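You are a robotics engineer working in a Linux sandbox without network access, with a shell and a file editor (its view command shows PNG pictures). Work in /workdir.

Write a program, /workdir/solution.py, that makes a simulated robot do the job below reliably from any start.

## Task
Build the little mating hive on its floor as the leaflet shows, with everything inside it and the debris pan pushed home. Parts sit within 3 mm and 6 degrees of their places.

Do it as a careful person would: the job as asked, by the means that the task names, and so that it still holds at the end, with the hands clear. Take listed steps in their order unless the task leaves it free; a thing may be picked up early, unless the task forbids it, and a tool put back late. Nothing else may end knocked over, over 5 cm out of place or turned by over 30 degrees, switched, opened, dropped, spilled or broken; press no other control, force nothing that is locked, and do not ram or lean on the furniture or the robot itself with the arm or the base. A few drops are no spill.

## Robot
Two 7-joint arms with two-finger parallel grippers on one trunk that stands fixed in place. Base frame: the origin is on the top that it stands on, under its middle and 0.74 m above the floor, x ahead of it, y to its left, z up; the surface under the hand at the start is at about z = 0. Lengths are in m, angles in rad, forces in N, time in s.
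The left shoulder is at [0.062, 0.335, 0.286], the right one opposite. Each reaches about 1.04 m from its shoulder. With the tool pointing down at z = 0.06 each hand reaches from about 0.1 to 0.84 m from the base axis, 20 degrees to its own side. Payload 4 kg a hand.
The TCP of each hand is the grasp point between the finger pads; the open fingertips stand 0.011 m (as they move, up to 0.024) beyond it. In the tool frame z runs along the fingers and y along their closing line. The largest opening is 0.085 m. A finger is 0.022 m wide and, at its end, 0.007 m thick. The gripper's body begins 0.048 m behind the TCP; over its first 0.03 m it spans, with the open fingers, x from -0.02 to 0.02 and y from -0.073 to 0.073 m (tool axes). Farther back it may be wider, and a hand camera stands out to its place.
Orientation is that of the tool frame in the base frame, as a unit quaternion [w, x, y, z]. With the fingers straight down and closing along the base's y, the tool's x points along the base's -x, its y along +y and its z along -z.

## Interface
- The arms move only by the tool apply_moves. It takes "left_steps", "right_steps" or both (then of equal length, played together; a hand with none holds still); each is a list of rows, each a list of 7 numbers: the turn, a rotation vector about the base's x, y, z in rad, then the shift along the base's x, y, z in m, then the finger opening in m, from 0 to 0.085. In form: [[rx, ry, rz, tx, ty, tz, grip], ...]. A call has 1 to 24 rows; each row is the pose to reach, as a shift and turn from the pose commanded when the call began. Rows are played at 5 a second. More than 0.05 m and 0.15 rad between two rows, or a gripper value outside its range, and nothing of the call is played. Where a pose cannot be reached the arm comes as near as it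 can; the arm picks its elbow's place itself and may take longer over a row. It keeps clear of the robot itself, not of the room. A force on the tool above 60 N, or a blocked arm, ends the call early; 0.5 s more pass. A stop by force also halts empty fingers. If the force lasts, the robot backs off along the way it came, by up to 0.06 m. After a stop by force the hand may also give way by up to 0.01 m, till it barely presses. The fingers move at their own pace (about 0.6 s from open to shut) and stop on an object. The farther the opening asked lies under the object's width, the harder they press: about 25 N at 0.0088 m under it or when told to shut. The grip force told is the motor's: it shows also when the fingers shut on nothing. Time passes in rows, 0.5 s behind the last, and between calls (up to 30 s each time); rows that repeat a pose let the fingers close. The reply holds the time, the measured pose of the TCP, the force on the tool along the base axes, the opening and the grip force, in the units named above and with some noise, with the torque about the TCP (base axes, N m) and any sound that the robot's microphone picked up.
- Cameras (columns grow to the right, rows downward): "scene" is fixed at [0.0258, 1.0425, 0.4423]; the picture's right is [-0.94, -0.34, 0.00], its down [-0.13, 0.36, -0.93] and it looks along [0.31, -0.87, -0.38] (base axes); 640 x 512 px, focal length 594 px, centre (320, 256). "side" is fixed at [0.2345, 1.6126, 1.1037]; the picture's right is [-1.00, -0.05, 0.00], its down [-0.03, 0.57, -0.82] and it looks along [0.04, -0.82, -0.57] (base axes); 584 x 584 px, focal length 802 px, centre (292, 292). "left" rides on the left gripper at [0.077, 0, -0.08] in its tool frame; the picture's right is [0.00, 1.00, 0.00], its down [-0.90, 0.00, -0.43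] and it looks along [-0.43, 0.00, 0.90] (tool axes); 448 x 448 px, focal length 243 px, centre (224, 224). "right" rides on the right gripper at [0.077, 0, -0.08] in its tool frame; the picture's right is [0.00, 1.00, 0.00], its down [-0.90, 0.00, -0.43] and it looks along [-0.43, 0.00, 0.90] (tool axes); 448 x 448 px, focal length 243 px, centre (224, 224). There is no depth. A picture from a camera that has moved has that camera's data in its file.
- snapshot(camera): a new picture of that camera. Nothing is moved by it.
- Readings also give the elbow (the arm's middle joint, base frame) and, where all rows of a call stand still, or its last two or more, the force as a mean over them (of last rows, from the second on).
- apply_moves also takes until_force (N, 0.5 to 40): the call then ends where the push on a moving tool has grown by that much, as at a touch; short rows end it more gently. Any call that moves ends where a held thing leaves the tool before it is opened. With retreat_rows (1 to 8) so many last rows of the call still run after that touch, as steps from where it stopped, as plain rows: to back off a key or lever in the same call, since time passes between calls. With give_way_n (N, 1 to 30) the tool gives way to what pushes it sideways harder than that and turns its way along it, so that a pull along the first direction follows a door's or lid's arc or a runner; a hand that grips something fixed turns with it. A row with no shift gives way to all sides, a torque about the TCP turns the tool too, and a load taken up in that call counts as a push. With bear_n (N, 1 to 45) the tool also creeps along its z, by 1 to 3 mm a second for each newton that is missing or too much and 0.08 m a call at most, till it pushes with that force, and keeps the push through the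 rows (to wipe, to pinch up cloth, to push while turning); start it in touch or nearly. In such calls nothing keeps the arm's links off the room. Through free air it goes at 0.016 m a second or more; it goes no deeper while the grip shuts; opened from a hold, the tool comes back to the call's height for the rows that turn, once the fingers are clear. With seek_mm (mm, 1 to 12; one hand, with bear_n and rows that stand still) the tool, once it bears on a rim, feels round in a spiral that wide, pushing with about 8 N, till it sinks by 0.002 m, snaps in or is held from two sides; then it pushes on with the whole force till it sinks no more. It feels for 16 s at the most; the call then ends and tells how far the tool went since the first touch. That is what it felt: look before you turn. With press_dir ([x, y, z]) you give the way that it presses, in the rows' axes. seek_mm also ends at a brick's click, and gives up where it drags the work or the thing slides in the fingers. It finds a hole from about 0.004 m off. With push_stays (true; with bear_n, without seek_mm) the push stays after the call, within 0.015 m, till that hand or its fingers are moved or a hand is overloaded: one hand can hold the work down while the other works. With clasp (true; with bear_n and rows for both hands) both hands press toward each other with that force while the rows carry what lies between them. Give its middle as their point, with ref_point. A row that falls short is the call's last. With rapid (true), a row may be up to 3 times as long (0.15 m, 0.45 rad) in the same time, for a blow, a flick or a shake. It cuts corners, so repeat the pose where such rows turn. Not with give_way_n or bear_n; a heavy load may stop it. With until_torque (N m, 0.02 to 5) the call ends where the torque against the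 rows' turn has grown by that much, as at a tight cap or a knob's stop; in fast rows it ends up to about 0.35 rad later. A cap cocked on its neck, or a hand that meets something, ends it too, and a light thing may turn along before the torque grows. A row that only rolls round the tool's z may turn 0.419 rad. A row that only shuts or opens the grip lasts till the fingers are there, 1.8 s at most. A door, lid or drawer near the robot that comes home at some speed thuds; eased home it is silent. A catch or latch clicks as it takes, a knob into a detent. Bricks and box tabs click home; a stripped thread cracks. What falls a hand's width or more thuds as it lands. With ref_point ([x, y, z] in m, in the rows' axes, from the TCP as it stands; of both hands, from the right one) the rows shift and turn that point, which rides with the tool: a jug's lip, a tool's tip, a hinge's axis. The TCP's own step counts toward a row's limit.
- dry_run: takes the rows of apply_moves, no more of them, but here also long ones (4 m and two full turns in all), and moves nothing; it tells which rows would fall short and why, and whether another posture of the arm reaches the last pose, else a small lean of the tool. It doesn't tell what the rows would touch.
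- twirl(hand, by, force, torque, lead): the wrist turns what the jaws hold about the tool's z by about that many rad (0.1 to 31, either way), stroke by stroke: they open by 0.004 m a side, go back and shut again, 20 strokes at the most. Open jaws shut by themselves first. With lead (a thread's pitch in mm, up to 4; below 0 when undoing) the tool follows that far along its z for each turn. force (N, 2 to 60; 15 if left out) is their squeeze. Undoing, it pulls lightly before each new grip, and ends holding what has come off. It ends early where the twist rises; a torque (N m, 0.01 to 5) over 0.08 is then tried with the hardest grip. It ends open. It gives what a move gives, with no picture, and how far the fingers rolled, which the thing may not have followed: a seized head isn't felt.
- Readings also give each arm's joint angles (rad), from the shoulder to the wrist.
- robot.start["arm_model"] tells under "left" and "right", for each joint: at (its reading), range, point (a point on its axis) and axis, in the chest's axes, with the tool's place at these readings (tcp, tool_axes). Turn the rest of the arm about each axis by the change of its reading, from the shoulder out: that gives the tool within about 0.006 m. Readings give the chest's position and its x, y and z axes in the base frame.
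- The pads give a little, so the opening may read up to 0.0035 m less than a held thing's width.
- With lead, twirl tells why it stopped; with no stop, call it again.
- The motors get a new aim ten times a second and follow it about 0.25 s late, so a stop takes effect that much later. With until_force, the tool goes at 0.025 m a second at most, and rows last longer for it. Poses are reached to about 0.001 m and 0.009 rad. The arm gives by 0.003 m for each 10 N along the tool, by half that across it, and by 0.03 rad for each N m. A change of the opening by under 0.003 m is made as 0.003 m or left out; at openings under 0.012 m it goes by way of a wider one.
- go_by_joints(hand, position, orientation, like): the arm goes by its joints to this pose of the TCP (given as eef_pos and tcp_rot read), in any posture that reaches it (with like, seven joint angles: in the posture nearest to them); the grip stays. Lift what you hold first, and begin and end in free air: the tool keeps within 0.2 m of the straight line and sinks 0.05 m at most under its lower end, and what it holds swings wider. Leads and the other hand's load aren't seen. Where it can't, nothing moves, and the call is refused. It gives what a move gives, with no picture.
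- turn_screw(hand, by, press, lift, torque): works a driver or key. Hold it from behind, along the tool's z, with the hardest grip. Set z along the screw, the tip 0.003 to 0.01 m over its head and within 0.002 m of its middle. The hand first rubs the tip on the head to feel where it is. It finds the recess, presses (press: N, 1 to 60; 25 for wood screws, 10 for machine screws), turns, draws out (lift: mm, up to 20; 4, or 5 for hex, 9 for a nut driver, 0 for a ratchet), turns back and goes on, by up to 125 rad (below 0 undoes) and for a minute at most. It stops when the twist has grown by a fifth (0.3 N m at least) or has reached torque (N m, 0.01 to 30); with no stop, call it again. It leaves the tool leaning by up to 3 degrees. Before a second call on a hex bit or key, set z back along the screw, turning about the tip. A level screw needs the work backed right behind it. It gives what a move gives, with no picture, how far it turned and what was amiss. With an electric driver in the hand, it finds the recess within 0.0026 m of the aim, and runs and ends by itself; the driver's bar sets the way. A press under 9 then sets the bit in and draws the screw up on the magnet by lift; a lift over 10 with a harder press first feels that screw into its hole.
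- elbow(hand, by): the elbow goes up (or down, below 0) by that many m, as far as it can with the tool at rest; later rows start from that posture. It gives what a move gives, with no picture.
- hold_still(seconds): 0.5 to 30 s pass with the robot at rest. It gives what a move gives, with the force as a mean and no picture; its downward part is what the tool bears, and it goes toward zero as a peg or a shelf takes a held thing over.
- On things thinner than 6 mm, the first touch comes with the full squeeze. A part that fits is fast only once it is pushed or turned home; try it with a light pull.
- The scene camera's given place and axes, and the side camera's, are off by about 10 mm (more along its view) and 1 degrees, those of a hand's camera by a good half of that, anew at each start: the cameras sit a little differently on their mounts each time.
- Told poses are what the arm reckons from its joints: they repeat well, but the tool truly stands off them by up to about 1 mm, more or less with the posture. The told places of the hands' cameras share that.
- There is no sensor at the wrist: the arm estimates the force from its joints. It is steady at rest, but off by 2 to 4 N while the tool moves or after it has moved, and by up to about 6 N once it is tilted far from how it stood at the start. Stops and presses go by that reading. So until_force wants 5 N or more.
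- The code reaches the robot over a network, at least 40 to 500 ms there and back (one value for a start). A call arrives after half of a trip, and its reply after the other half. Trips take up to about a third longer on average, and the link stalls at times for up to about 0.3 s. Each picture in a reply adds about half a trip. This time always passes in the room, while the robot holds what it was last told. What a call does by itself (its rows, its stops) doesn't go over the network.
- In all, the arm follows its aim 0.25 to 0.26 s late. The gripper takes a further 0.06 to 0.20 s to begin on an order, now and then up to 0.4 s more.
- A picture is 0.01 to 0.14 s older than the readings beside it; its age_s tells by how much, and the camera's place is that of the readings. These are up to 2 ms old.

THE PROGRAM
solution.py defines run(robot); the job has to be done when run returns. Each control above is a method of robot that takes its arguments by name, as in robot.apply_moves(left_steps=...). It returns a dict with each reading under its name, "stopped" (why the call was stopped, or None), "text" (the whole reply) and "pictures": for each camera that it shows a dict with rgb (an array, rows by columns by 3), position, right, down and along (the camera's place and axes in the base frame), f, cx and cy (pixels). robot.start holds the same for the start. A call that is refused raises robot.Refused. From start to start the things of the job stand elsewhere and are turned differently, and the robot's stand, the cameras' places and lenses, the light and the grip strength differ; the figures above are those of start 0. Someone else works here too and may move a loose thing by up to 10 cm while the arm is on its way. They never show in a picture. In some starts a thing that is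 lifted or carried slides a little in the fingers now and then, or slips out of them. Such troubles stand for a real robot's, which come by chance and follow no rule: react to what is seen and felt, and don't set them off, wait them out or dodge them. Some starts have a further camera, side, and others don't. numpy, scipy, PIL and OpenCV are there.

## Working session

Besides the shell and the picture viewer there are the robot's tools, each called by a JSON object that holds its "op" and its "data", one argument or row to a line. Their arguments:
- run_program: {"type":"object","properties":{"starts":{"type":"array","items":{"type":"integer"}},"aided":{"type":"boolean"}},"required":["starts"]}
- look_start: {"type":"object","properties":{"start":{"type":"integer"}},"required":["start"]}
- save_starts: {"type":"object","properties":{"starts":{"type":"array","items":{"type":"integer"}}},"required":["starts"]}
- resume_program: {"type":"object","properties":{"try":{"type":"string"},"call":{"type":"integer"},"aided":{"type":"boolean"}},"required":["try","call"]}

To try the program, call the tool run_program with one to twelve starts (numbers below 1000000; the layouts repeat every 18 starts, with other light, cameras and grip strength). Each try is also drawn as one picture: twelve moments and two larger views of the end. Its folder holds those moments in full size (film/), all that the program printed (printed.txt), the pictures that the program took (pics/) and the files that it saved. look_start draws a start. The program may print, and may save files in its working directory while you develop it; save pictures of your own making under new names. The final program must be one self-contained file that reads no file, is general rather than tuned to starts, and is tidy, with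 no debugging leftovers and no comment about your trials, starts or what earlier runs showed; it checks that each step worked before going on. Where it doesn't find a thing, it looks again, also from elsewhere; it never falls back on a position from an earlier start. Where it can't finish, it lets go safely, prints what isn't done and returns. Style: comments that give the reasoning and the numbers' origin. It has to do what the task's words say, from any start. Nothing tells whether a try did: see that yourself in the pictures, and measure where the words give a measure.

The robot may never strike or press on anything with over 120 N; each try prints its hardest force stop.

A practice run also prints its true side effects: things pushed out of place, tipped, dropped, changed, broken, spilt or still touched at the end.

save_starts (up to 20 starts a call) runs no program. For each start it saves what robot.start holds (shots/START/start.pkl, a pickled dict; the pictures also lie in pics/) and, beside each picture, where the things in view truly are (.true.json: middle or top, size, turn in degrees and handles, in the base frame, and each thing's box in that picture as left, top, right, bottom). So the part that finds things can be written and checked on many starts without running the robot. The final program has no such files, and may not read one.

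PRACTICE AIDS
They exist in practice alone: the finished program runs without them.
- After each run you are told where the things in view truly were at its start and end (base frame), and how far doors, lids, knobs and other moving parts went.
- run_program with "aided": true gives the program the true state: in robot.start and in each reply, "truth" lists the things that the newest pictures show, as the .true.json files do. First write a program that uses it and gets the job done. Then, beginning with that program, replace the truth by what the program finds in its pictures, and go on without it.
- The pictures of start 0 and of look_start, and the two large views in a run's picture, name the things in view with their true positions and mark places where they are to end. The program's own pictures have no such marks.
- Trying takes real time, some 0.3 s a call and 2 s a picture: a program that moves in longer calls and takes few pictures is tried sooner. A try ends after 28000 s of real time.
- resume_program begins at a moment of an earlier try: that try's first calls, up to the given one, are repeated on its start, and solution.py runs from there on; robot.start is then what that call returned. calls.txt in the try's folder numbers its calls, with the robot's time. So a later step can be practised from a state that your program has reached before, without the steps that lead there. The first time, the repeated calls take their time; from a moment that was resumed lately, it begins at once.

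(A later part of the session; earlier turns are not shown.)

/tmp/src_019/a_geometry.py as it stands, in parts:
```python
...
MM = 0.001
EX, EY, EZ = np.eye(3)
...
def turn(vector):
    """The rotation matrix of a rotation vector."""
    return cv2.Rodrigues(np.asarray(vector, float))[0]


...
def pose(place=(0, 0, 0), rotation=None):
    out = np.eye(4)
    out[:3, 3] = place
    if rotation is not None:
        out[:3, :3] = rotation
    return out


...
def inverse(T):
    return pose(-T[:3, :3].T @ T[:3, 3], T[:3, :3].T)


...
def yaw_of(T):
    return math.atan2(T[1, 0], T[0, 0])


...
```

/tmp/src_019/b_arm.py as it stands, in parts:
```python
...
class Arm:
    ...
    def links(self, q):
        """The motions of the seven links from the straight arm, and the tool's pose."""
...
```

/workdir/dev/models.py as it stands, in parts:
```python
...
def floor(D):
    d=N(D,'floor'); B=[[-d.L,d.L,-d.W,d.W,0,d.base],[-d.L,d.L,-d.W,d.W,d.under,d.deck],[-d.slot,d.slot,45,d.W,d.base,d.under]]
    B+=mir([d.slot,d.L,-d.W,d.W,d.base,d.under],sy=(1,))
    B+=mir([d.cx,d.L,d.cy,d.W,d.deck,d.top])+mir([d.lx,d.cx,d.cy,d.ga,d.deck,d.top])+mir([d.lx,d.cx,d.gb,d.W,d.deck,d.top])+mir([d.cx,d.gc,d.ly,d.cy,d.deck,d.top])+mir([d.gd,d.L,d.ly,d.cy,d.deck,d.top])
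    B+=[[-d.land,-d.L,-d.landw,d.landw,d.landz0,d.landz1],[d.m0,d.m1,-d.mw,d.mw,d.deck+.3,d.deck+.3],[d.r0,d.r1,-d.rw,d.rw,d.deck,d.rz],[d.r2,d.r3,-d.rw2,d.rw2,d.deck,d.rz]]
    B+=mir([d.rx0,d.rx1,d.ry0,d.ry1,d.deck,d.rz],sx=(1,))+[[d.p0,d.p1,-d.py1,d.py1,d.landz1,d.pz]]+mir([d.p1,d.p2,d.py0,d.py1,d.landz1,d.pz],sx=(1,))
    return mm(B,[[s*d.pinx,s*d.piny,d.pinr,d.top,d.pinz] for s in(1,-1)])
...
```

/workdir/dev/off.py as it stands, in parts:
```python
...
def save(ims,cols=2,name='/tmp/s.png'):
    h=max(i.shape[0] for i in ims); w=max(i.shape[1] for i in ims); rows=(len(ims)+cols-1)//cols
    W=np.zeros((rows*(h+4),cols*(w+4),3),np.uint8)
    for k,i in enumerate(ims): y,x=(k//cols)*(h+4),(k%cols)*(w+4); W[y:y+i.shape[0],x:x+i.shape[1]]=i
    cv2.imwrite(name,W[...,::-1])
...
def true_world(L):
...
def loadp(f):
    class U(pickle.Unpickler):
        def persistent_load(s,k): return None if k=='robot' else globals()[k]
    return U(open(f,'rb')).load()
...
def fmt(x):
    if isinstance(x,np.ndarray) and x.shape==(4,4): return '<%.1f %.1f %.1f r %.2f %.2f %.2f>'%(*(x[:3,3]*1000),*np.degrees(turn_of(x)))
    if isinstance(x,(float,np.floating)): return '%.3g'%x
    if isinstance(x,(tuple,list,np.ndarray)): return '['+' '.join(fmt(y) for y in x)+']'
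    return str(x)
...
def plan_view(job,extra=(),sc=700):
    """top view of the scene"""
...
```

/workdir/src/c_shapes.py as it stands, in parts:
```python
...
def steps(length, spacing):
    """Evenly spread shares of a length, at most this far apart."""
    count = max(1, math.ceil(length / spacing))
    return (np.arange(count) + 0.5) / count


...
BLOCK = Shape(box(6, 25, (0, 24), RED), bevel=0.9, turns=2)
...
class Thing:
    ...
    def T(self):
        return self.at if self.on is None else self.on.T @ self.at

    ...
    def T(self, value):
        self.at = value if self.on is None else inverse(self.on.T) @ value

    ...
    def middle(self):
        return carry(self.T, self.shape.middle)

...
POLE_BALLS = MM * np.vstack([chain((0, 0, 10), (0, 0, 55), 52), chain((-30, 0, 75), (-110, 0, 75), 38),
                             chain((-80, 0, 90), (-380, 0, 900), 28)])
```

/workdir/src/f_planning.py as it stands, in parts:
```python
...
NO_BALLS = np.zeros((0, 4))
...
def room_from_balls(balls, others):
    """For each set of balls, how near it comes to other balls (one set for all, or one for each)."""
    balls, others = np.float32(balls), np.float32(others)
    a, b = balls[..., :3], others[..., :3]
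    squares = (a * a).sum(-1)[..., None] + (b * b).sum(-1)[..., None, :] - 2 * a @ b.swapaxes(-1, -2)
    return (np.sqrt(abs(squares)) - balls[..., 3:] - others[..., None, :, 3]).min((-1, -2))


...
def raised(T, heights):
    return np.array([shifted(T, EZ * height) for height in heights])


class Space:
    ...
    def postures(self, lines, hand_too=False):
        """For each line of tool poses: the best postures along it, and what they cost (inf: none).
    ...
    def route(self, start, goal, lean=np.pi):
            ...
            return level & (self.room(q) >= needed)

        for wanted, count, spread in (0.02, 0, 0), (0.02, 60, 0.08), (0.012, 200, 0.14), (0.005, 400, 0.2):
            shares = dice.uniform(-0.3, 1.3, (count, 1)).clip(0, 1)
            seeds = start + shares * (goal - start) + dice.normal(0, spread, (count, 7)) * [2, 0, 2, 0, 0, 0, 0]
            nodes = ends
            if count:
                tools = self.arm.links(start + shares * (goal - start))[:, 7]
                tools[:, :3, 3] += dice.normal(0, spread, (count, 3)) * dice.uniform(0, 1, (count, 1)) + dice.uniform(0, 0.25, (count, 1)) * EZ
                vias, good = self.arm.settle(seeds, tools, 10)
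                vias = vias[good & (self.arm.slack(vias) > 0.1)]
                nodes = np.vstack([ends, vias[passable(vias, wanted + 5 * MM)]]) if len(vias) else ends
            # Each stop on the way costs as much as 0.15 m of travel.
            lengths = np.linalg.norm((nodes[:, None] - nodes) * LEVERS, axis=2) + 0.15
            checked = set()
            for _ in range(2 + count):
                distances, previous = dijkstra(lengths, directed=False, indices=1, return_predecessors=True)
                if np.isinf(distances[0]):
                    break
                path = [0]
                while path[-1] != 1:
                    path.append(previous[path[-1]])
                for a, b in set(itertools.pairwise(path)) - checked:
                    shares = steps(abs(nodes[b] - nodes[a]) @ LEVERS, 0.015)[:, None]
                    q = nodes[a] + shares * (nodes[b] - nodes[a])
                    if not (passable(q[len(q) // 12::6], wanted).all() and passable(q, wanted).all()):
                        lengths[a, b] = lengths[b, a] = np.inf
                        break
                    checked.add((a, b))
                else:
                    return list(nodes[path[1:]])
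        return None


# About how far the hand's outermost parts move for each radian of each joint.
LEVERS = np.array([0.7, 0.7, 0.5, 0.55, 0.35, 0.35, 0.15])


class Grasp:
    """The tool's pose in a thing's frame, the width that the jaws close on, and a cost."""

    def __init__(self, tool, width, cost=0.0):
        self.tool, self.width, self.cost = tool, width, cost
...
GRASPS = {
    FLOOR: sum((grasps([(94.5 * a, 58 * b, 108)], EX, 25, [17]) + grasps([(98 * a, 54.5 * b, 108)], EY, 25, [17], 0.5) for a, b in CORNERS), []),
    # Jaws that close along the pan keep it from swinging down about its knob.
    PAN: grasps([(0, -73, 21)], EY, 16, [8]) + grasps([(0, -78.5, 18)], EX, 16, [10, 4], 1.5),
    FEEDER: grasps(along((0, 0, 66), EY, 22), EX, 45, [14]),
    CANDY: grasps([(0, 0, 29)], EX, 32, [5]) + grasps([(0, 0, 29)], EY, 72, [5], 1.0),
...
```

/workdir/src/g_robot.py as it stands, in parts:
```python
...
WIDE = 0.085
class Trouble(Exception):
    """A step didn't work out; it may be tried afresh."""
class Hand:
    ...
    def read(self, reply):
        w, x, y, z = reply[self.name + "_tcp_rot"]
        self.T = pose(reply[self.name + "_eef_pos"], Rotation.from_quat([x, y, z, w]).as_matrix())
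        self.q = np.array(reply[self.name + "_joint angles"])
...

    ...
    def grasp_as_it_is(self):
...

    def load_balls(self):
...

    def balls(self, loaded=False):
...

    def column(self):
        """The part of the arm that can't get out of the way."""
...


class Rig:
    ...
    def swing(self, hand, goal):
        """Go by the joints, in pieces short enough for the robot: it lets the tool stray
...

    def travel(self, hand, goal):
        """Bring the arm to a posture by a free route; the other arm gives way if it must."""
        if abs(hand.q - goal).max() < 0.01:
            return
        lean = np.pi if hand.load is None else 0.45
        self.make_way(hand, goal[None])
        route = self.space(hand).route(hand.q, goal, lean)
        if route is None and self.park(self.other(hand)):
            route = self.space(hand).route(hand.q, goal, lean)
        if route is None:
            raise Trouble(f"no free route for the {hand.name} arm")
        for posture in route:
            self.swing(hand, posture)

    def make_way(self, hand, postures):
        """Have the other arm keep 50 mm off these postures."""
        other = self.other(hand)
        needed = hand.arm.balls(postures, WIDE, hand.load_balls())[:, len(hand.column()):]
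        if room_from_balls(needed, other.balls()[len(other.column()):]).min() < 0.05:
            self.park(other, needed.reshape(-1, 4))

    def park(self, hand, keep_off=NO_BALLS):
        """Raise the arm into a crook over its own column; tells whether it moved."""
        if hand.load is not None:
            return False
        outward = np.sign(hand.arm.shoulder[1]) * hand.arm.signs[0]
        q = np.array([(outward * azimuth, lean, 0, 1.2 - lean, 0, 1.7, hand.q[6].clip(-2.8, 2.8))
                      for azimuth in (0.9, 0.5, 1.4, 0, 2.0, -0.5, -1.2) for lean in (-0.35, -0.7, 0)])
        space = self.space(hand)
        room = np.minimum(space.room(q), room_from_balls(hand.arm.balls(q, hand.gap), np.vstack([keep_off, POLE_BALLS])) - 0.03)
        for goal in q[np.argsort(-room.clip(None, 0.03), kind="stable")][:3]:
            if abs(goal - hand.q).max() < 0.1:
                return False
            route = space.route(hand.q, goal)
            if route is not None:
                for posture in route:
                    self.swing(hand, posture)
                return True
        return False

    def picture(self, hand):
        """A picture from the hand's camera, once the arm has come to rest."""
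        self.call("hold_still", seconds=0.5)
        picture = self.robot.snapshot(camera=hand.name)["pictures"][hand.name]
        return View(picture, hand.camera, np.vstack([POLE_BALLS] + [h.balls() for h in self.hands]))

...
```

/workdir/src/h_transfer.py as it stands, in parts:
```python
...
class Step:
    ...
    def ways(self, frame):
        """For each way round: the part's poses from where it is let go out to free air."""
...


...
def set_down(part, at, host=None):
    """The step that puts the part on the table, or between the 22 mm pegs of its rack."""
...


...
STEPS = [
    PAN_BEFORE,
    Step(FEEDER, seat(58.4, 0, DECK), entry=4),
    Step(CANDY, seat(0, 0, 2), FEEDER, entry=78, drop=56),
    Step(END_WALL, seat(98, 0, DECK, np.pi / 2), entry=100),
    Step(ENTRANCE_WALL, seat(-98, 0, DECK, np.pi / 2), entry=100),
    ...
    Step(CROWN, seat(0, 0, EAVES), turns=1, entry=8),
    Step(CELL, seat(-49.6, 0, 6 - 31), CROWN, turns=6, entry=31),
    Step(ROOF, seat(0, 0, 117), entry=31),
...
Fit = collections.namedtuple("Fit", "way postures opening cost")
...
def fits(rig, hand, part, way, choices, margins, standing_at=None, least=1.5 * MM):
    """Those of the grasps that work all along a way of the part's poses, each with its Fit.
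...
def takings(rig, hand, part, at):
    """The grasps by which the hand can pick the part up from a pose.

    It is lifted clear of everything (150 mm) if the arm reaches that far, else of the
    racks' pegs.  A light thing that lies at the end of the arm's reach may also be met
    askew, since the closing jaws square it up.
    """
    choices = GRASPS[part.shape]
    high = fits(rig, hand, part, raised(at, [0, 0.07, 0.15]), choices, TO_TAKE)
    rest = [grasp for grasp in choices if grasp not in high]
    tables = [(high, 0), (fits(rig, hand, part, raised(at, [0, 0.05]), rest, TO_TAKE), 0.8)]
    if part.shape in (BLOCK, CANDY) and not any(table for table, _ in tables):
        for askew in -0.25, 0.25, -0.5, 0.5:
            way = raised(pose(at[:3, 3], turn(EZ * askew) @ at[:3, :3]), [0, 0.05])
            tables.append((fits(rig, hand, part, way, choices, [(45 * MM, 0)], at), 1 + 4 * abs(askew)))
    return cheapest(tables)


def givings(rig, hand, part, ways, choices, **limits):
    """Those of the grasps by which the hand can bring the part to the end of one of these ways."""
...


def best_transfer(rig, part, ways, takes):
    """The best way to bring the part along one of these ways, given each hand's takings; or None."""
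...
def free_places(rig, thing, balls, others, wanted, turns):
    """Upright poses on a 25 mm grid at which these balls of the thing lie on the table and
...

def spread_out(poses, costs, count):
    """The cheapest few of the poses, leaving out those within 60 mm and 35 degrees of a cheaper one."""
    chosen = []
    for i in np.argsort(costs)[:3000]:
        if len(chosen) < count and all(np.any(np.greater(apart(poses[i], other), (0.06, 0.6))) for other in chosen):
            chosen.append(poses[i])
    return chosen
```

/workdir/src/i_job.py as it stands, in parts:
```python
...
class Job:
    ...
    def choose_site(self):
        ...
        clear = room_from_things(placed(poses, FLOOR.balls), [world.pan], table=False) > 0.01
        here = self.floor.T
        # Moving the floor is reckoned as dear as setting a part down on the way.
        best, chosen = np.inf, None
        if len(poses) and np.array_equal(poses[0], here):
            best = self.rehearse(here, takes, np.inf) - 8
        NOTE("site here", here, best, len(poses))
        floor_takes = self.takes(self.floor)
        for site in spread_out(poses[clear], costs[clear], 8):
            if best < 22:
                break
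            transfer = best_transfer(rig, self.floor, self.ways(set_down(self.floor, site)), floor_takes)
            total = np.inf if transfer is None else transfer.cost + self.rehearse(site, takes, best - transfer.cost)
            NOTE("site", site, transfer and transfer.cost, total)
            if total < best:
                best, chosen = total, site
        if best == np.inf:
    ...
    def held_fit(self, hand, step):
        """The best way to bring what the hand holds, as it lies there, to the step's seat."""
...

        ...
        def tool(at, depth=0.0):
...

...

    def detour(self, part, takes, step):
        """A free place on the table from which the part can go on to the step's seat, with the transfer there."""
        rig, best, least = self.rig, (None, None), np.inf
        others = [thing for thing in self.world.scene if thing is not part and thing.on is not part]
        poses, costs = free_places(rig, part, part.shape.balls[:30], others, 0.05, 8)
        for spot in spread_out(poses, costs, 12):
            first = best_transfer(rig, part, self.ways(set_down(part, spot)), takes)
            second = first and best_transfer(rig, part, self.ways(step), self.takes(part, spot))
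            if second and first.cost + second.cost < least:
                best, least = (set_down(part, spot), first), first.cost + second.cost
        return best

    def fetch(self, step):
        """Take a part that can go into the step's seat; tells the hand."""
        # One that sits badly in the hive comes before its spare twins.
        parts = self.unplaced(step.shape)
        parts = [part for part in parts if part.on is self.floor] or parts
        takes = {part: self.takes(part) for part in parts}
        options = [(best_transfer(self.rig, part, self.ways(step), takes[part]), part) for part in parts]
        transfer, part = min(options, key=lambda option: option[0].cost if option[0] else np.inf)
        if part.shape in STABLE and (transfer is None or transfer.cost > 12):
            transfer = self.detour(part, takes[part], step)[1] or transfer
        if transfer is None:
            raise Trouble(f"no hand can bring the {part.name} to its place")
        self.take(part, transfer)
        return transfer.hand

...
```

```bash
cd /workdir && python3 - <<'E'
import re
p='src/f_planning.py'; s=open(p).read()
s=s.replace("""                tools[:, :3, 3] += dice.normal(0, spread, (count, 3)) * dice.uniform(0, 1, (count, 1)) + dice.uniform(0, 0.25, (count, 1)) * EZ
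""","""                # By-places lie aside from the straight way, above it, or drawn in toward the column.
                aside, above, inward = dice.uniform(0, 1, (3, count, 1))
                tools[:, :3, 3] += (aside * dice.normal(0, spread, (count, 3)) + above * (0.15 + spread) * EZ
                                    + inward ** 2 * 0.6 * (self.arm.shoulder - tools[:, :3, 3]) * [1, 1, 0])
""")
s=s.replace("""                    shares = steps(abs(nodes[b] - nodes[a]) @ LEVERS, 0.015)[:, None]
                    q = nodes[a] + shares * (nodes[b] - nodes[a])
""","""                    q = on_the_way(nodes[[a, b]], 0.015)
""")
s=s.replace("""LEVERS = np.array([0.7, 0.7, 0.5, 0.55, 0.35, 0.35, 0.15])
""","""LEVERS = np.array([0.7, 0.7, 0.5, 0.55, 0.35, 0.35, 0.15])


def on_the_way(route, spacing):
    \"\"\"Postures all along a route, so close that no part of the arm goes farther than the spacing between two.\"\"\"
    return np.vstack([a + steps(abs(b - a) @ LEVERS, spacing)[:, None] * (b - a) for a, b in itertools.pairwise(route)])
""")
open(p,'w').write(s)
p='src/g_robot.py'; s=open(p).read()
a=s.index("    def travel(self, hand, goal):"); b=s.index("    def picture(self, hand):")
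s=s[:a]+'''    def travel(self, hand, goal):
        """Bring the arm to a posture by a free route; the other arm gives way if it must."""
        if abs(hand.q - goal).max() < 0.01:
            return
        lean = np.pi if hand.load is None else 0.45
        self.make_way(hand, goal[None])
        route = self.space(hand).route(hand.q, goal, lean)
        if route is None:
            wished = self.space(hand, whole=False).route(hand.q, goal, lean)
            if wished and self.make_way(hand, on_the_way([hand.q, *wished], 0.1)):
                route = self.space(hand).route(hand.q, goal, lean)
        if route is None:
            raise Trouble(f"no free route for the {hand.name} arm")
        for posture in route:
            self.swing(hand, posture)

    def make_way(self, hand, postures):
        """Have the other arm keep 50 mm off these postures, if it is empty; tells whether it moved."""
        other, fixed = self.other(hand), len(hand.column())
        needed = hand.arm.balls(postures, WIDE, hand.load_balls())[:, fixed:]
        if other.load or room_from_balls(needed, other.balls()[fixed:]).min() > 0.05:
            return False
        return self.park(other, needed.reshape(-1, 4))

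    def park(self, hand, keep_off=NO_BALLS):
        """Raise the arm into a crook over its own column, as near as may be; tells whether it moved."""
        azimuth, lean, forearm, roll = np.random.default_rng(0).uniform([-2.2, -0.7, 0.7, -2.5], [2.2, 0.4, 1.3, 2.5], (300, 4)).T
        q = np.c_[azimuth, lean, 0 * lean, forearm - lean, 0 * lean, np.full(len(lean), 1.7), roll]
        space, keep_off = self.space(hand), np.vstack([keep_off, POLE_BALLS])
        off = [room_from_balls(balls[len(hand.column()):], keep_off) for balls in hand.arm.balls(q, hand.gap)]
        room = np.minimum(space.room(q), np.array(off) - 0.04)
        for goal in q[np.argsort(np.linalg.norm((q - hand.q) * LEVERS, axis=1) + 100 * (0.03 - room).clip(0))][:4]:
            route = space.route(hand.q, goal)
            if route:
                for posture in route:
                    self.swing(hand, posture)
                return True
        return False

'''+s[b:]
open(p,'w').write(s)
p='src/h_transfer.py'; s=open(p).read()
s=s.replace("CROWN, turns=6, entry=31),","CROWN, turns=6, entry=31, drop=5),")
open(p,'w').write(s)
E
timeout 570 python3 dev/kin.py "[7,3]" v > /tmp/k1.txt 2>&1 & timeout 570 python3 dev/kin.py "[11,10]" v > /tmp/k2.txt 2>&1; wait; cat /tmp/k1.txt /tmp/k2.txt | cut -c1-150
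```

```text
== 7
    TAKE floor left lean 0.0 [ 94.5     58.     115.5044] [1. 0. 0.] open 49.0 cost 0.1
    TAKE debris pan left lean 0.0 [  0.    -73.     37.921] [0. 1. 0.] open 40.0 cost 0.1
    TAKE debris pan left lean 0.0 [  0.    -73.     37.921] [0. 1. 0.] open 40.0 cost 0.0
    TAKE feeder left lean 0.0 [ 0.      0.     74.2471] [1. 0. 0.] open 69.0 cost 0.1
    TAKE candy right lean 0.0 [ 0.      0.     47.9285] [1. 0. 0.] open 56.0 cost 0.6
    TAKE end wall left lean 0.0 [  0.       0.     107.9912] [0. 1. 0.] open 32.0 cost 1.0
    TAKE entrance wall left lean 0.0 [ 0.      0.     98.9912] [0. 1. 0.] open 32.0 cost 0.1
    TAKE side wall left lean 0.0 [ 0.      0.     94.9912] [0. 1. 0.] open 32.0 cost 0.1
    TAKE side wall left lean 0.0 [ 0.      0.     94.9912] [-0. -1. -0.] open 32.0 cost 0.1
    TAKE excluder right lean 0.0 [  0.       0.     109.9649] [-1. -0. -0.] open 30.0 cost 0.1
    TROUBLE no hand can bring the entrance block to its place
    TROUBLE no hand can bring the entrance block to its place
    TROUBLE no hand can bring the entrance block to its place
    TROUBLE no hand can bring the entrance block to its place
    TROUBLE no hand can bring the entrance block to its place
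    TROUBLE no hand can bring the entrance block to its place
   GAVE UP no hand can bring the entrance block to its place
== 3
    TAKE floor right lean 0.0 [ 94.5     58.     115.5044] [1. 0. 0.] open 49.0 cost 0.1
    TAKE debris pan right lean 0.0 [  0.    -73.     37.921] [-0. -1. -0.] open 40.0 cost 0.2
    TAKE debris pan right lean 0.0 [  0.    -73.     37.921] [-0. -1. -0.] open 40.0 cost 0.0
    TAKE feeder left lean 12.0 [ 0.      1.7147 74.0669] [-1. -0. -0.] open 69.0 cost 0.4
    TAKE candy left lean 0.0 [ 0.      0.     47.9285] [-1. -0. -0.] open 56.0 cost 0.5
    TAKE end wall left lean 0.0 [  0.       0.     107.9912] [-0. -1. -0.] open 32.0 cost 0.9
    TAKE entrance wall left lean 0.0 [ 0.      0.     98.9912] [-0. -1. -0.] open 32.0 cost 0.1
    TAKE side wall left lean 0.0 [ 0.      0.     94.9912] [-0. -1. -0.] open 32.0 cost 0.1
    TAKE side wall right lean 12.0 [ 2.0773  0.     94.7729] [-0. -1. -0.] open 32.0 cost 0.4
    TAKE excluder right lean 36.0 [  0.     -12.3229 110.961 ] [-1. -0. -0.] open 30.0 cost 4.6
    TAKE entrance block left lean 24.0 [13.3473  0.     30.1332] [-0. -1. -0.] open 74.0 cost 3.6
    TAKE frame right lean 0.0 [  0.       0.     102.8595] [-1. -0. -0.] open 42.0 cost 1.4
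    TAKE frame right lean 12.0 [  0.      -4.3369 102.4036] [1. 0. 0.] open 42.0 cost 1.7
    TAKE frame right lean 12.0 [  0.      -4.3369 102.4036] [-1. -0. -0.] open 42.0 cost 2.6
    TAKE crown board right lean 0.0 [ 0.      0.     33.9649] [-1. -0. -0.] open 38.0 cost 0.1
    TAKE queen cell left lean 24.0 [-5.9546 -5.9546 56.9142] [-0.7071  0.7071  0.    ] open 45.6 cost 2.3
    TAKE roof right lean 48.0 [  0.     -12.0575  58.8566] [1. 0. 0.] open 84.0 cost 5.9
   done calls 366 sim 677 cpu 75
== 11
    TAKE debris pan left lean 12.0 [  3.5181 -73.      37.5512] [0. 1. 0.] open 40.0 cost 0.6
    TAKE debris pan left lean 0.0 [  0.    -73.     37.921] [-0. -1. -0.] open 40.0 cost 0.0
    TAKE feeder left lean 24.0 [ 0.     -3.3544 73.5341] [-1. -0. -0.] open 69.0 cost 2.2
    TAKE candy left lean 0.0 [ 0.      0.     47.9285] [1. 0. 0.] open 56.0 cost 1.0
    TAKE end wall left lean 12.0 [  3.5327   0.     107.6199] [0. 1. 0.] open 32.0 cost 1.5
    TAKE entrance wall left lean 12.0 [ 1.6615  0.     98.8166] [0. 1. 0.] open 32.0 cost 0.5
    TAKE side wall left lean 12.0 [ 2.0773  0.     94.7729] [0. 1. 0.] open 32.0 cost 0.7
    TAKE side wall left lean 12.0 [ 2.0773  0.     94.7729] [0. 1. 0.] open 32.0 cost 0.4
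    TAKE excluder left lean 12.0 [  0.       3.3193 109.616 ] [-1. -0. -0.] open 30.0 cost 1.3
    TROUBLE no hand can bring the entrance block to its place
    TROUBLE no hand can bring the entrance block to its place
    TROUBLE no hand can bring the entrance block to its place
    TROUBLE no hand can bring the entrance block to its place
    TROUBLE no hand can bring the entrance block to its place
    TROUBLE no hand can bring the entrance block to its place
   GAVE UP no hand can bring the entrance block to its place
== 10
    TAKE debris pan right lean 0.0 [  0.    -73.     37.921] [-0. -1. -0.] open 40.0 cost 0.2
    TAKE debris pan right lean 0.0 [  0.    -73.     37.921] [-0. -1. -0.] open 40.0 cost 0.0
    TAKE feeder right lean 0.0 [ 0.      0.     74.2471] [-1. -0. -0.] open 69.0 cost 0.1
    TAKE candy right lean 0.0 [ 0.      0.     47.9285] [-1. -0. -0.] open 56.0 cost 3.2
    TAKE end wall right lean 0.0 [  0.       0.     107.9912] [0. 1. 0.] open 32.0 cost 1.0
    TAKE entrance wall right lean 0.0 [ 0.      0.     98.9912] [0. 1. 0.] open 32.0 cost 1.0
    TAKE side wall right lean 0.0 [ 0.      0.     94.9912] [0. 1. 0.] open 32.0 cost 0.2
    TAKE side wall right lean 12.0 [ 2.0773  0.     94.7729] [0. 1. 0.] open 32.0 cost 0.4
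    TAKE excluder right lean 12.0 [  0.       4.3588 114.5068] [1. 0. 0.] open 30.0 cost 1.9
    TAKE entrance block left lean 12.0 [10.4889  0.     31.0619] [-0. -1. -0.] open 74.0 cost 1.7
    TAKE frame left lean 0.0 [  0.       0.     102.8595] [1. 0. 0.] open 42.0 cost 1.4
    TAKE frame left lean 0.0 [  0.       0.     102.8595] [1. 0. 0.] open 42.0 cost 1.5
    TAKE frame left lean 0.0 [  0.      25.     102.8595] [1. 0. 0.] open 42.0 cost 2.2
    TAKE crown board left lean 0.0 [ 0.      0.     33.9649] [1. 0. 0.] open 38.0 cost 0.3
    TAKE queen cell left lean 36.0 [11.7549  3.1497 54.75  ] [ 0.2588 -0.9659 -0.    ] open 45.6 cost 3.8
    TAKE roof right lean 0.0 [ 0.      0.     64.9649] [0. 1. 0.] open 38.0 cost 0.2
   done calls 344 sim 699 cpu 119
```

```bash
cd /workdir && ls /tmp/*.png | head -40; ls dev; ls runs/019_start1 | head -20
```

```text
/tmp/a.png
/tmp/l0.png
/tmp/l1.png
/tmp/lay0.png
/tmp/lay1.png
/tmp/leaf0.png
/tmp/leaf1.png
/tmp/leaf2.png
/tmp/s.png
/tmp/s1.png
/tmp/s2.png
/tmp/sides0.png
/tmp/sides1.png
base.py
bev.py
cfg.txt
col.py
colplot.py
exp.py
hook.py
kin.py
layouts.py
meas.py
mk.sh
mo.py
models.py
n.sh
off.py
pics.py
replay.py
rooms.pkl
s.sh
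sheet.py
sv.py
tail.py
tr.py
calls.txt
ck_140.pkl
ck_176.pkl
ck_225.pkl
ck_294.pkl
ck_347.pkl
ck_412.pkl
ck_43.pkl
ck_468.pkl
ck_519.pkl
ck_580.pkl
film
film.png
l_145.pkl
l_148.pkl
l_183.pkl
l_186.pkl
l_233.pkl
l_236.pkl
l_303.pkl
```

View /tmp/leaf0.png

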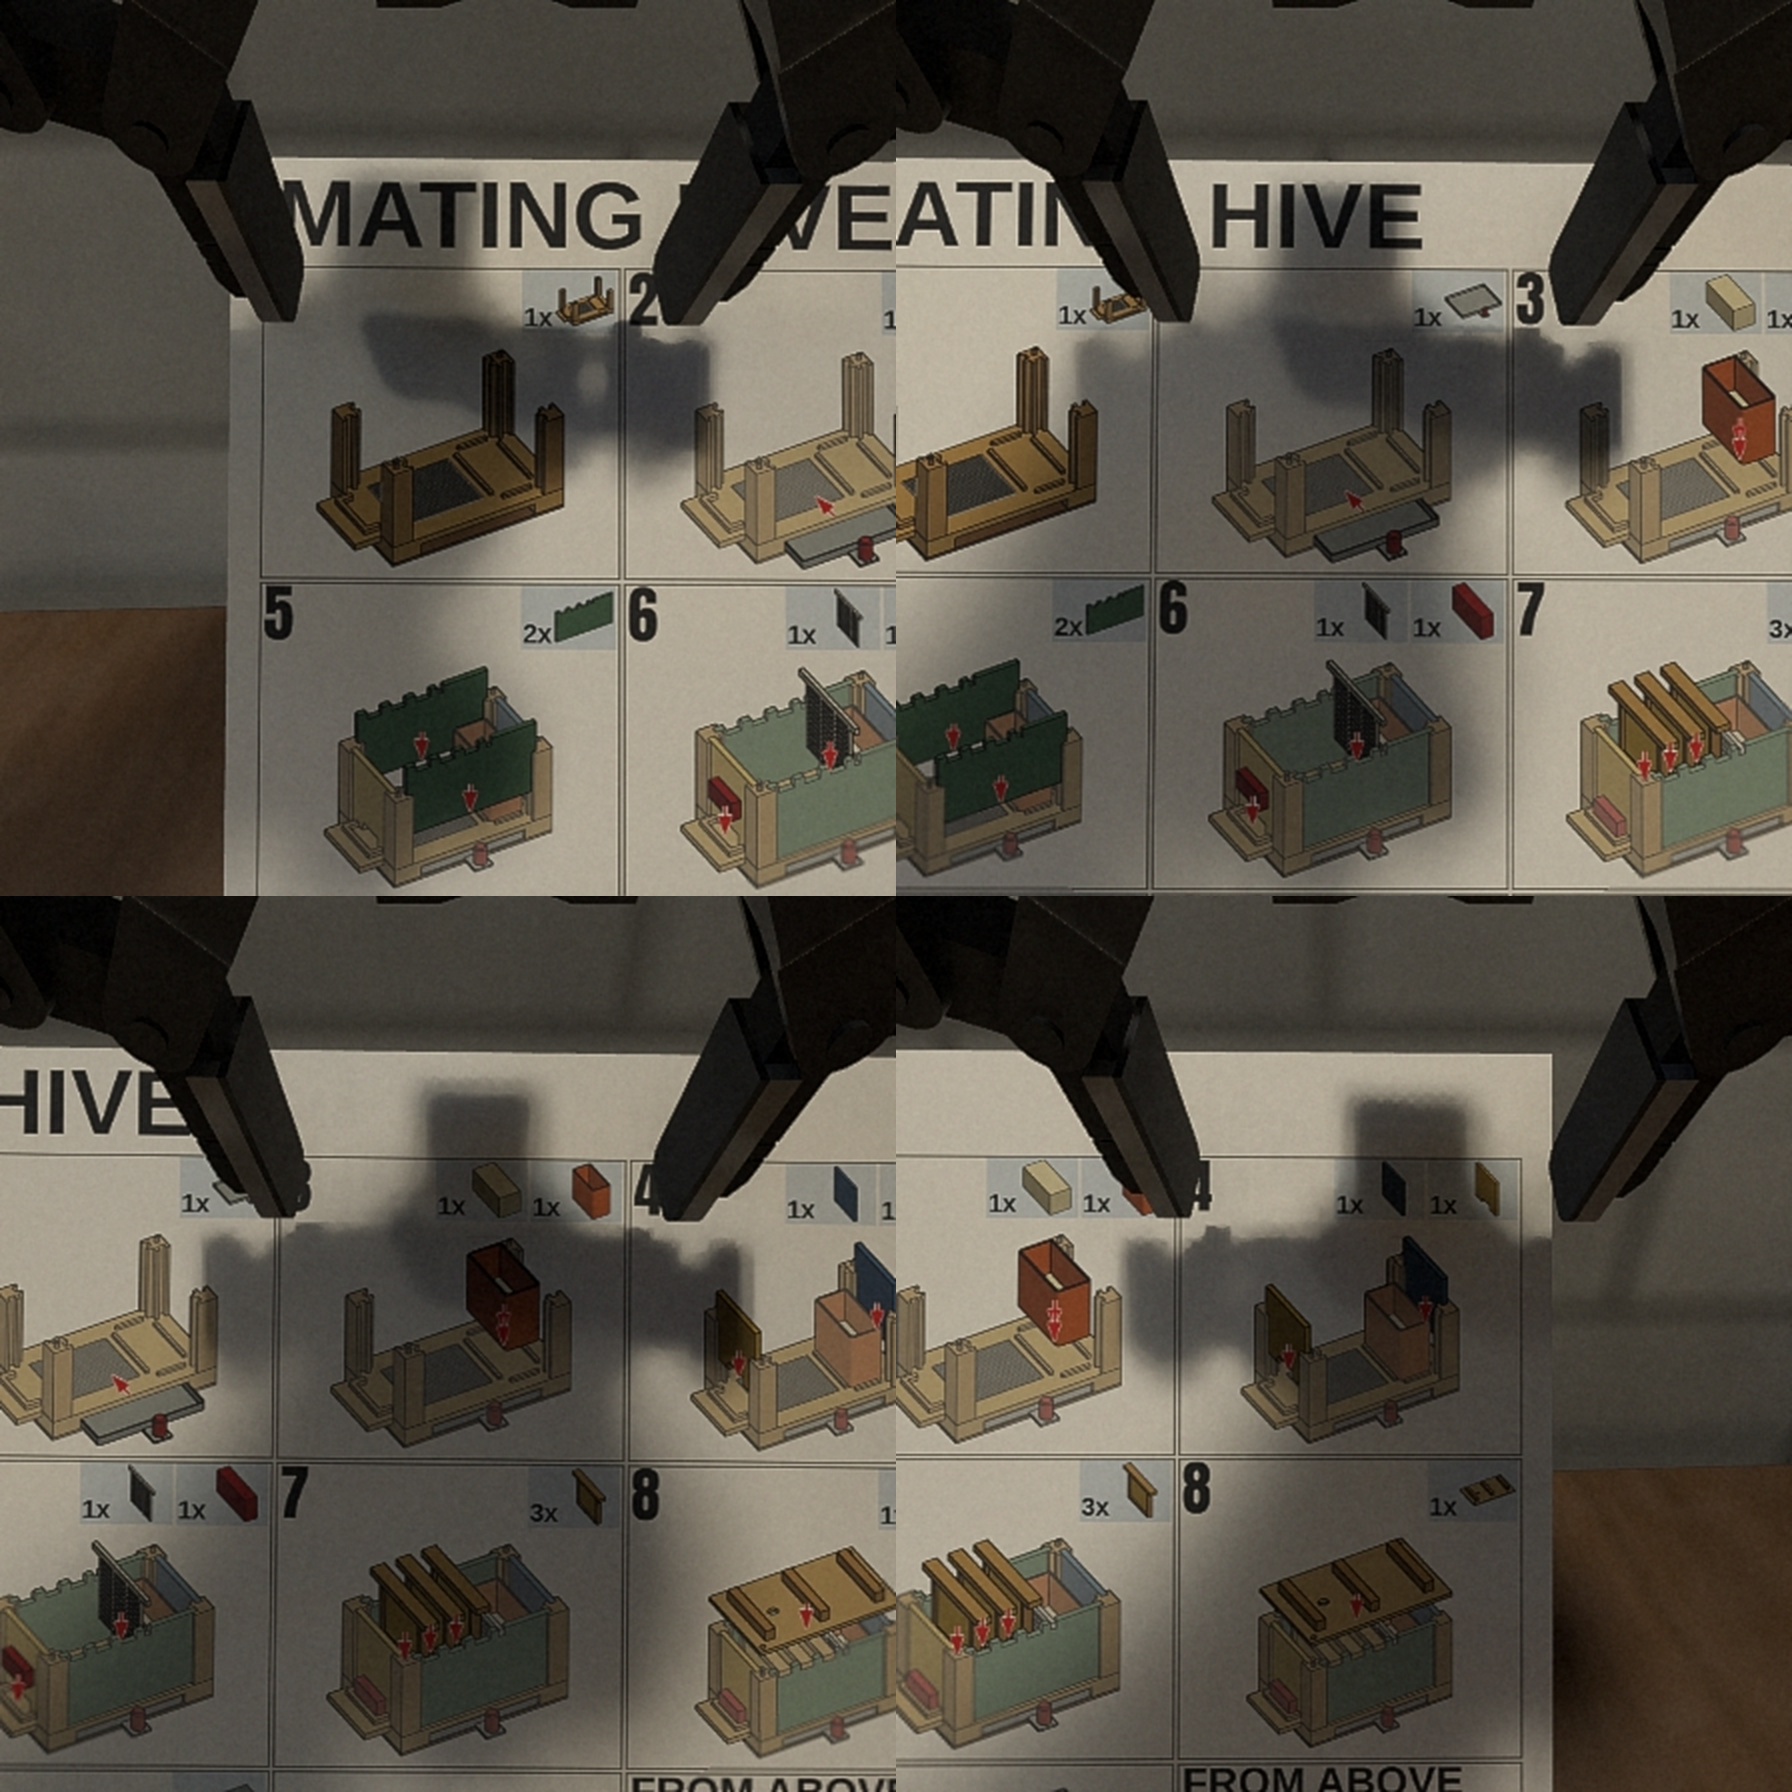

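```bash
cd /workdir && cat > /tmp/d1.py <<'E'
exec(open('/workdir/dev/off.py').read())
for L in (7,11):
    job=loadp(f'/tmp/kin{L}.pkl'); rig=job.rig; W=job.world
    part=W.block; st=STEPS[8]
    takes=job.takes(part)
    print(L,fmt(part.T),fmt(W.floor.T))
    for h in rig.hands:
        print(h.name,len(takes[h]),'dist',np.linalg.norm(part.T[:3,3]-h.arm.shoulder))
        for g,f in takes[h].items(): print('    ',fmt(g.tool[:3,3]*1000),fmt(g.tool[:3,2]),g.width,'%.1f'%f.cost, fmt(inverse(part.T)@f.way[0]))
        print('   gives',len(givings(rig,h,part,job.ways(st),GRASPS[BLOCK])))
    others = [thing for thing in W.scene if thing is not part]
    poses, costs = free_places(rig, part, part.shape.balls[:30], others, 0.05, 8)
    for spot in spread_out(poses, costs, 12):
        first = best_transfer(rig, part, job.ways(set_down(part, spot)), takes)
        second = best_transfer(rig, part, job.ways(st), job.takes(part, spot))
        print(fmt(spot),first and first.cost,second and second.cost)
E
python3 /tmp/d1.py
```

```text
7 <1006.0 16.0 0.0 r 0.00 0.00 5.00> <475.0 25.0 0.0 r -0.00 -0.00 -180.00>
left 9 dist 1.036763096034962
     [-12.5 0 24.2] [0.866 0 -0.5] 0.05 7.0 <0.0 0.0 0.0 r 0.00 0.00 -14.32>
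     [-15.9 0 26.2] [0.866 0 -0.5] 0.05 6.7 <0.0 0.0 0.0 r 0.00 0.00 -14.32>
     [-8.45 0 24.2] [0.866 0 -0.5] 0.05 7.6 <0.0 0.0 0.0 r 0.00 0.00 -14.32>
     [-11.9 0 26.2] [0.866 0 -0.5] 0.05 7.0 <0.0 0.0 0.0 r 0.00 0.00 -14.32>
     [-16.5 0 24.2] [0.866 0 -0.5] 0.05 6.8 <0.0 0.0 0.0 r 0.00 0.00 -14.32>
     [-19.9 0 26.2] [0.866 0 -0.5] 0.05 6.6 <0.0 0.0 0.0 r 0.00 0.00 -14.32>
     [-8.41 0 26.2] [0.866 0 -0.5] 0.05 7.5 <0.0 0.0 0.0 r 0.00 0.00 -14.32>
     [-20 0 24.2] [0.866 0 -0.5] 0.05 6.7 <0.0 0.0 0.0 r 0.00 0.00 -14.32>
     [-23.4 0 26.2] [0.866 0 -0.5] 0.05 6.6 <0.0 0.0 0.0 r 0.00 0.00 -14.32>
   gives 12
right 1 dist 1.0469628813382068
     [-23.4 0 26.2] [0.866 0 -0.5] 0.05 9.6 <0.0 0.0 0.0 r 0.00 0.00 28.65>
   gives 12
<400.0 -150.0 0.0 r -0.00 -0.00 -90.00> None 1.8886504353978606
<400.0 -150.0 0.0 r -0.00 -0.00 -135.00> None 1.9051861829861418
<400.0 -150.0 0.0 r 0.00 0.00 -45.00> None 1.8681236980572626
<400.0 -125.0 0.0 r 0.00 0.00 0.00> None 1.8785125991787357
<400.0 -150.0 0.0 r 0.00 0.00 180.00> None 1.8707259402752738
<400.0 -150.0 0.0 r 0.00 0.00 135.00> None 1.8681236980572538
<400.0 -150.0 0.0 r 0.00 0.00 45.00> None 1.9051861829861405
<400.0 -150.0 0.0 r 0.00 0.00 90.00> None 1.888650435397861
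<475.0 -100.0 0.0 r -0.00 -0.00 -90.00> None 1.8739230508078486
<475.0 -100.0 0.0 r 0.00 0.00 90.00> None 1.8739230508078393
<475.0 -125.0 0.0 r 0.00 0.00 -45.00> None 1.950281464514021
<475.0 -125.0 0.0 r 0.00 0.00 135.00> None 1.9502814645140196
11 <1048.0 286.0 0.0 r 0.00 0.00 61.00> <442.4 301.3 0.0 r 0.00 0.00 99.00>
left 0 dist 1.0293555556754916
   gives 62
right 0 dist 1.1987330228203443
   gives 62
<500.0 25.0 0.0 r 0.00 0.00 -45.00> None 1.7135601448575681
<450.0 -75.0 0.0 r 0.00 0.00 135.00> None 1.7148295325854235
<450.0 -75.0 0.0 r 0.00 0.00 90.00> None 1.7296573125407346
<450.0 -75.0 0.0 r 0.00 0.00 45.00> None 1.7121773370924322
<450.0 -75.0 0.0 r 0.00 0.00 0.00> None 1.7028580796082193
<450.0 -100.0 0.0 r 0.00 0.00 -45.00> None 1.7170864343790508
<450.0 -100.0 0.0 r -0.00 -0.00 -90.00> None 1.7340409975516566
<450.0 -100.0 0.0 r -0.00 -0.00 -135.00> None 1.7233945678741451
<450.0 -100.0 0.0 r 0.00 0.00 180.00> None 1.708986053724503
<500.0 50.0 0.0 r 0.00 0.00 90.00> None 1.6888943946390513
<500.0 50.0 0.0 r 0.00 0.00 45.00> None 1.6721068071401437
<500.0 50.0 0.0 r 0.00 0.00 0.00> None 1.6855555462290135
```

```bash
cd /workdir && cat > /tmp/d1.py <<'E'
exec(open('/workdir/dev/off.py').read())
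for L in range(18):
    W,rig=true_world(L)
    o=''
    for t in W.scene:
        if t.shape in GRASPS and t.on is None:
            d=min(np.linalg.norm((t.middle()-h.arm.shoulder)[:2]) for h in rig.hands)
            if d>0.78 or d<0.2: o+=' | %s %.2f (%.0f,%.0f,%.0f)'%(t.name,d,*t.T[:2,3]*1000,np.degrees(yaw_of(t.T)))
    print(L,o)
a=rig.hands[0].arm; print(a.upper,a.fore,a.wrist,a.shoulder)
job=loadp(f'/tmp/kin11.pkl'); rig=job.rig; W=job.world; part=W.block; h=rig.hands[0]
print([(t.name,fmt(t.T)) for t in (W.cell,W.stand,W.crown,W.block)])
for drop in ([],[W.cell],[W.cell,W.stand]):
    sc=W.scene; W.scene=[t for t in sc if t not in drop]
    for askew in np.arange(-.9,.91,.15):
        at=part.T; way = raised(pose(at[:3, 3], turn(EZ * askew) @ at[:3, :3]), [0, 0.05])
        f=fits(rig, h, part, way, GRASPS[BLOCK], [(45 * MM, 0)], at)
        if f: print(len(drop),'%.2f'%askew,len(f),[(g.width,round(np.degrees(np.arccos(-g.tool[2,2]))),round(x.cost,1)) for g,x in f.items()][:5])
    W.scene=sc
E
python3 /tmp/d1.py
```

```text
0  | candy 0.11 (148,-403,115)
1  | candy 0.19 (26,-139,146)
2  | entrance block 0.11 (51,443,-59)
3  | entrance block 0.10 (30,-239,-179) | roof 0.91 (912,-14,-88)
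4  | candy 0.20 (-49,165,115) | entrance block 0.88 (933,242,38) | crown board 0.89 (903,-41,88) | roof 0.15 (13,-189,2)
5  | candy 0.13 (70,-205,161) | queen cell 0.14 (187,387,73)
6  | floor 0.17 (110,179,171) | feeder 0.13 (65,-205,83)
7  | entrance block 1.00 (1006,16,5) | crown board 0.89 (889,-3,105) | queen cell 0.94 (979,148,149)
8 
9  | entrance block 0.10 (62,430,21)
10  | queen cell 0.10 (34,425,92)
11  | feeder 0.15 (48,182,38) | entrance block 0.99 (1048,286,61) | crown board 0.98 (990,-7,134) | queen cell 0.91 (975,323,-171)
12  | floor 0.16 (103,185,173) | feeder 0.14 (-3,-205,67) | candy 0.18 (241,-301,-179)
13  | floor 0.17 (206,-219,90) | entrance block 0.12 (131,236,-29)
14  | feeder 0.10 (160,-356,14) | entrance block 0.17 (157,470,170)
15  | feeder 0.16 (-8,-472,-75) | candy 0.20 (212,-459,-4) | entrance block 0.16 (-59,434,-51)
16  | roof 0.93 (935,-26,-79)
17  | feeder 0.17 (113,-487,-133)
0.42078730187430874 0.3143266968120224 0.309499964102385 [0.0599 0.3299 0.2858]
[('queen cell', '<975.0 323.0 0.0 r -0.00 -0.00 -171.00>'), ('cell stand', '<932.0 213.2 -0.1 r -0.02 0.01 99.55>'), ('crown board', '<990.0 -7.0 0.0 r 0.00 0.00 134.00>'), ('entrance block', '<1048.0 286.0 0.0 r 0.00 0.00 61.00>')]
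0 0.30 2 [(0.012, 48, np.float64(5.0)), (0.012, 48, np.float64(5.0))]
1 -0.90 10 [(0.05, 60, np.float64(4.6)), (0.05, 60, np.float64(4.4)), (0.05, 60, np.float64(4.7)), (0.05, 60, np.float64(4.5)), (0.05, 60, np.float64(4.5))]
1 0.15 4 [(0.012, 60, np.float64(5.5)), (0.012, 60, np.float64(4.6)), (0.012, 60, np.float64(4.3)), (0.012, 60, np.float64(4.0))]
1 0.30 8 [(0.012, 60, np.float64(4.7)), (0.012, 60, np.float64(4.4)), (0.012, 60, np.float64(4.4)), (0.012, 48, np.float64(4.6)), (0.012, 60, np.float64(4.1))]
1 0.45 10 [(0.012, 60, np.float64(5.1)), (0.012, 60, np.float64(4.7)), (0.012, 48, np.float64(4.5)), (0.012, 60, np.float64(4.9)), (0.012, 48, np.float64(5.5))]
1 0.60 8 [(0.012, 60, np.float64(4.8)), (0.012, 60, np.float64(4.5)), (0.012, 60, np.float64(4.5)), (0.012, 48, np.float64(4.2)), (0.012, 60, np.float64(4.2))]
1 0.75 4 [(0.012, 60, np.float64(5.0)), (0.012, 60, np.float64(4.4)), (0.012, 60, np.float64(4.2)), (0.012, 60, np.float64(3.9))]
2 -0.90 10 [(0.05, 60, np.float64(4.6)), (0.05, 60, np.float64(4.4)), (0.05, 60, np.float64(4.7)), (0.05, 60, np.float64(4.5)), (0.05, 60, np.float64(4.5))]
2 -0.75 3 [(0.05, 60, np.float64(5.9)), (0.05, 60, np.float64(6.0)), (0.05, 60, np.float64(5.1))]
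2 0.15 4 [(0.012, 60, np.float64(5.5)), (0.012, 60, np.float64(4.6)), (0.012, 60, np.float64(4.3)), (0.012, 60, np.float64(4.0))]
2 0.30 8 [(0.012, 60, np.float64(4.7)), (0.012, 60, np.float64(4.4)), (0.012, 60, np.float64(4.4)), (0.012, 48, np.float64(4.6)), (0.012, 60, np.float64(4.1))]
2 0.45 10 [(0.012, 60, np.float64(5.1)), (0.012, 60, np.float64(4.7)), (0.012, 48, np.float64(4.5)), (0.012, 60, np.float64(4.9)), (0.012, 48, np.float64(5.5))]
2 0.60 8 [(0.012, 60, np.float64(4.8)), (0.012, 60, np.float64(4.5)), (0.012, 60, np.float64(4.5)), (0.012, 48, np.float64(4.2)), (0.012, 60, np.float64(4.2))]
2 0.75 4 [(0.012, 60, np.float64(5.0)), (0.012, 60, np.float64(4.4)), (0.012, 60, np.float64(4.2)), (0.012, 60, np.float64(3.9))]
2 0.90 1 [(0.012, 60, np.float64(6.0))]
```

```bash
cd /workdir && python3 - <<'E'
p='src/h_transfer.py'; s=open(p).read()
a=s.index("def spread_out(")
s=s[:a]+'''def spread_out(poses, costs):
    """The upright poses, cheapest first, leaving out those within 60 mm and 35 degrees of a cheaper one."""
    poses = poses[np.argsort(costs)]
    while len(poses):
        yield poses[0]
        far = np.linalg.norm(poses[:, :2, 3] - poses[0, :2, 3], axis=1) > 0.06
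        poses = poses[far | (poses[:, :2, 0] @ poses[0, :2, 0] < math.cos(0.6))]
'''
s=s.replace("""        for askew in -0.25, 0.25, -0.5, 0.5:
""","""        for askew in np.linspace(-0.55, 0.55, 12):
""").replace("[(45 * MM, 0)], at), 1 + 4 * abs(askew)))","[(45 * MM, 0), (30 * MM, 0.3)], at), 1 + 4 * abs(askew)))")
open(p,'w').write(s)
p='src/i_job.py'; s=open(p).read()
s=s.replace("for site in spread_out(poses[clear], costs[clear], 8):","for site in itertools.islice(spread_out(poses[clear], costs[clear]), 8):")
a=s.index("    def detour(self"); b=s.index("    def fetch(self")
s=s[:a]+'''    def detour(self, part, takes, step):
        """A free place on the table from which the part can go on to the step's seat, with the transfer there."""
        rig, options = self.rig, []
        others = [thing for thing in self.world.scene if thing is not part and thing.on is not part]
        for spot in itertools.islice(spread_out(*free_places(rig, part, part.shape.balls[:30], others, 0.05, 8)), 400):
            first = best_transfer(rig, part, self.ways(set_down(part, spot)), takes)
            second = first and best_transfer(rig, part, self.ways(step), self.takes(part, spot))
            if second:
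                options.append((first.cost + second.cost, set_down(part, spot), first))
            if len(options) == 8:
                break
        return min(options, key=lambda option: option[0])[1:] if options else (None, None)

'''+s[b:]
open(p,'w').write(s)
E
timeout 570 python3 dev/kin.py "[7,12]" v > /tmp/k1.txt 2>&1 & timeout 570 python3 dev/kin.py "[11,16]" v > /tmp/k2.txt 2>&1; wait; cat /tmp/k1.txt /tmp/k2.txt | cut -c1-150 | grep -v "lean 0.0\|lean 12"
```

```text
== 7
    TAKE entrance block left lean 60.0 [-12.45    0.     24.188] [-0. -1. -0.] open 85.0 cost 11.0
    TROUBLE no free route for the left arm
    TROUBLE no free route for the left arm
    TROUBLE no free route for the left arm
    TROUBLE no free route for the left arm
    TROUBLE no free route for the left arm
    TROUBLE no free route for the left arm
   GAVE UP no free route for the left arm
== 12
   done calls 367 sim 718 cpu 64
== 11
    TAKE feeder left lean 24.0 [ 0.     -3.3544 73.5341] [-1. -0. -0.] open 69.0 cost 2.2
    TROUBLE no hand can bring the entrance block to its place
    TROUBLE no hand can bring the entrance block to its place
    TROUBLE no hand can bring the entrance block to its place
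    TROUBLE no hand can bring the entrance block to its place
    TROUBLE no hand can bring the entrance block to its place
    TROUBLE no hand can bring the entrance block to its place
   GAVE UP no hand can bring the entrance block to its place
== 16
    TAKE candy right lean 24.0 [ 0.      7.6989 46.2921] [-1. -0. -0.] open 56.0 cost 1.3
    TROUBLE the candy has to be taken afresh
    TAKE roof right lean 48.0 [  0.     -12.0575  58.8566] [1. 0. 0.] open 84.0 cost 6.0
   done calls 367 sim 684 cpu 95
```

```bash
cd /workdir && cat > /tmp/d1.py <<'E'
exec(open('/workdir/dev/off.py').read())
job=loadp(f'/tmp/kin7.pkl'); rig=job.rig; W=job.world; part=W.block; h=rig.hands[0]
pl=job.held_fit(h,STEPS[8])
print(h.q, fmt(h.T), h.load.name, pl and (pl.postures[-1],pl.cost))
aside=job.detour(part, {h: {h.grasp_as_it_is(): Fit(None, h.q[None], 0, 0)}}, STEPS[8])
print(fmt(aside[0].seat),aside[1].give.postures[-1],aside[1].cost)
g=aside[1].give.postures[-1]
sp=rig.space(h); print(sp.room(np.array([h.q,g])), np.round(sp.room(np.linspace(h.q,g,20))*1000))
print(np.round(h.arm.links(np.linspace(h.q,g,20))[:,7,2,:3],2))
ims=[plan_view(job,h.arm.balls(g,.05)[0])]
job=loadp(f'/tmp/kin11.pkl'); rig=job.rig; W=job.world; part=W.block; h=rig.hands[0]
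tk=job.takes(part); print([len(t) for t in tk.values()])
for askew in np.arange(.1,.7,.05):
        at=part.T; way = raised(pose(at[:3, 3], turn(EZ * askew) @ at[:3, :3]), [0, 0.05])
        f=fits(rig, h, part, way, GRASPS[BLOCK], [(45 * MM, 0),(30*MM,0.3)], at)
        if f: print('%.2f'%askew,len(f),[(g.width,round(np.degrees(np.arccos(-g.tool[2,2]))),round(x.cost,1)) for g,x in f.items()][:5])
ims+=[plan_view(job)]
save(ims)
E
python3 /tmp/d1.py
```

```text
[ 0.3793  1.4937 -0.0031  0.3639  0.6652  0.3097 -0.7487] <993.7 18.0 74.2 r 151.47 -12.35 87.45> entrance block None
<400.0 200.0 0.0 r -0.00 -0.00 -135.00> [-0.1282  0.862   0.0008  1.4915 -0.5632  1.705   2.69  ] 4.033537611896757
[0.042 0.042] [ 42.  26.   4. -15. -31. -44. -52. -57. -58. -55. -48. -42. -33. -19.  -1.  24.  42.  42.  42.  42.]
[[ 0.87  0.   -0.5 ]
 [ 0.81 -0.12 -0.58]
 [ 0.72 -0.22 -0.66]
 [ 0.61 -0.3  -0.73]
 [ 0.49 -0.35 -0.8 ]
 [ 0.37 -0.37 -0.86]
 [ 0.24 -0.35 -0.91]
 [ 0.13 -0.29 -0.95]
 [ 0.05 -0.21 -0.98]
 [-0.01 -0.1  -0.99]
 [-0.02  0.01 -1.  ]
 [-0.    0.13 -0.99]
 [ 0.06  0.23 -0.97]
 [ 0.15  0.31 -0.94]
 [ 0.27  0.36 -0.89]
 [ 0.41  0.37 -0.83]
 [ 0.55  0.34 -0.76]
 [ 0.68  0.26 -0.68]
 [ 0.79  0.15 -0.6 ]
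 [ 0.87  0.   -0.5 ]]
[0, 0]
0.30 2 [(0.012, 48, np.float64(5.0)), (0.012, 48, np.float64(5.0))]
```

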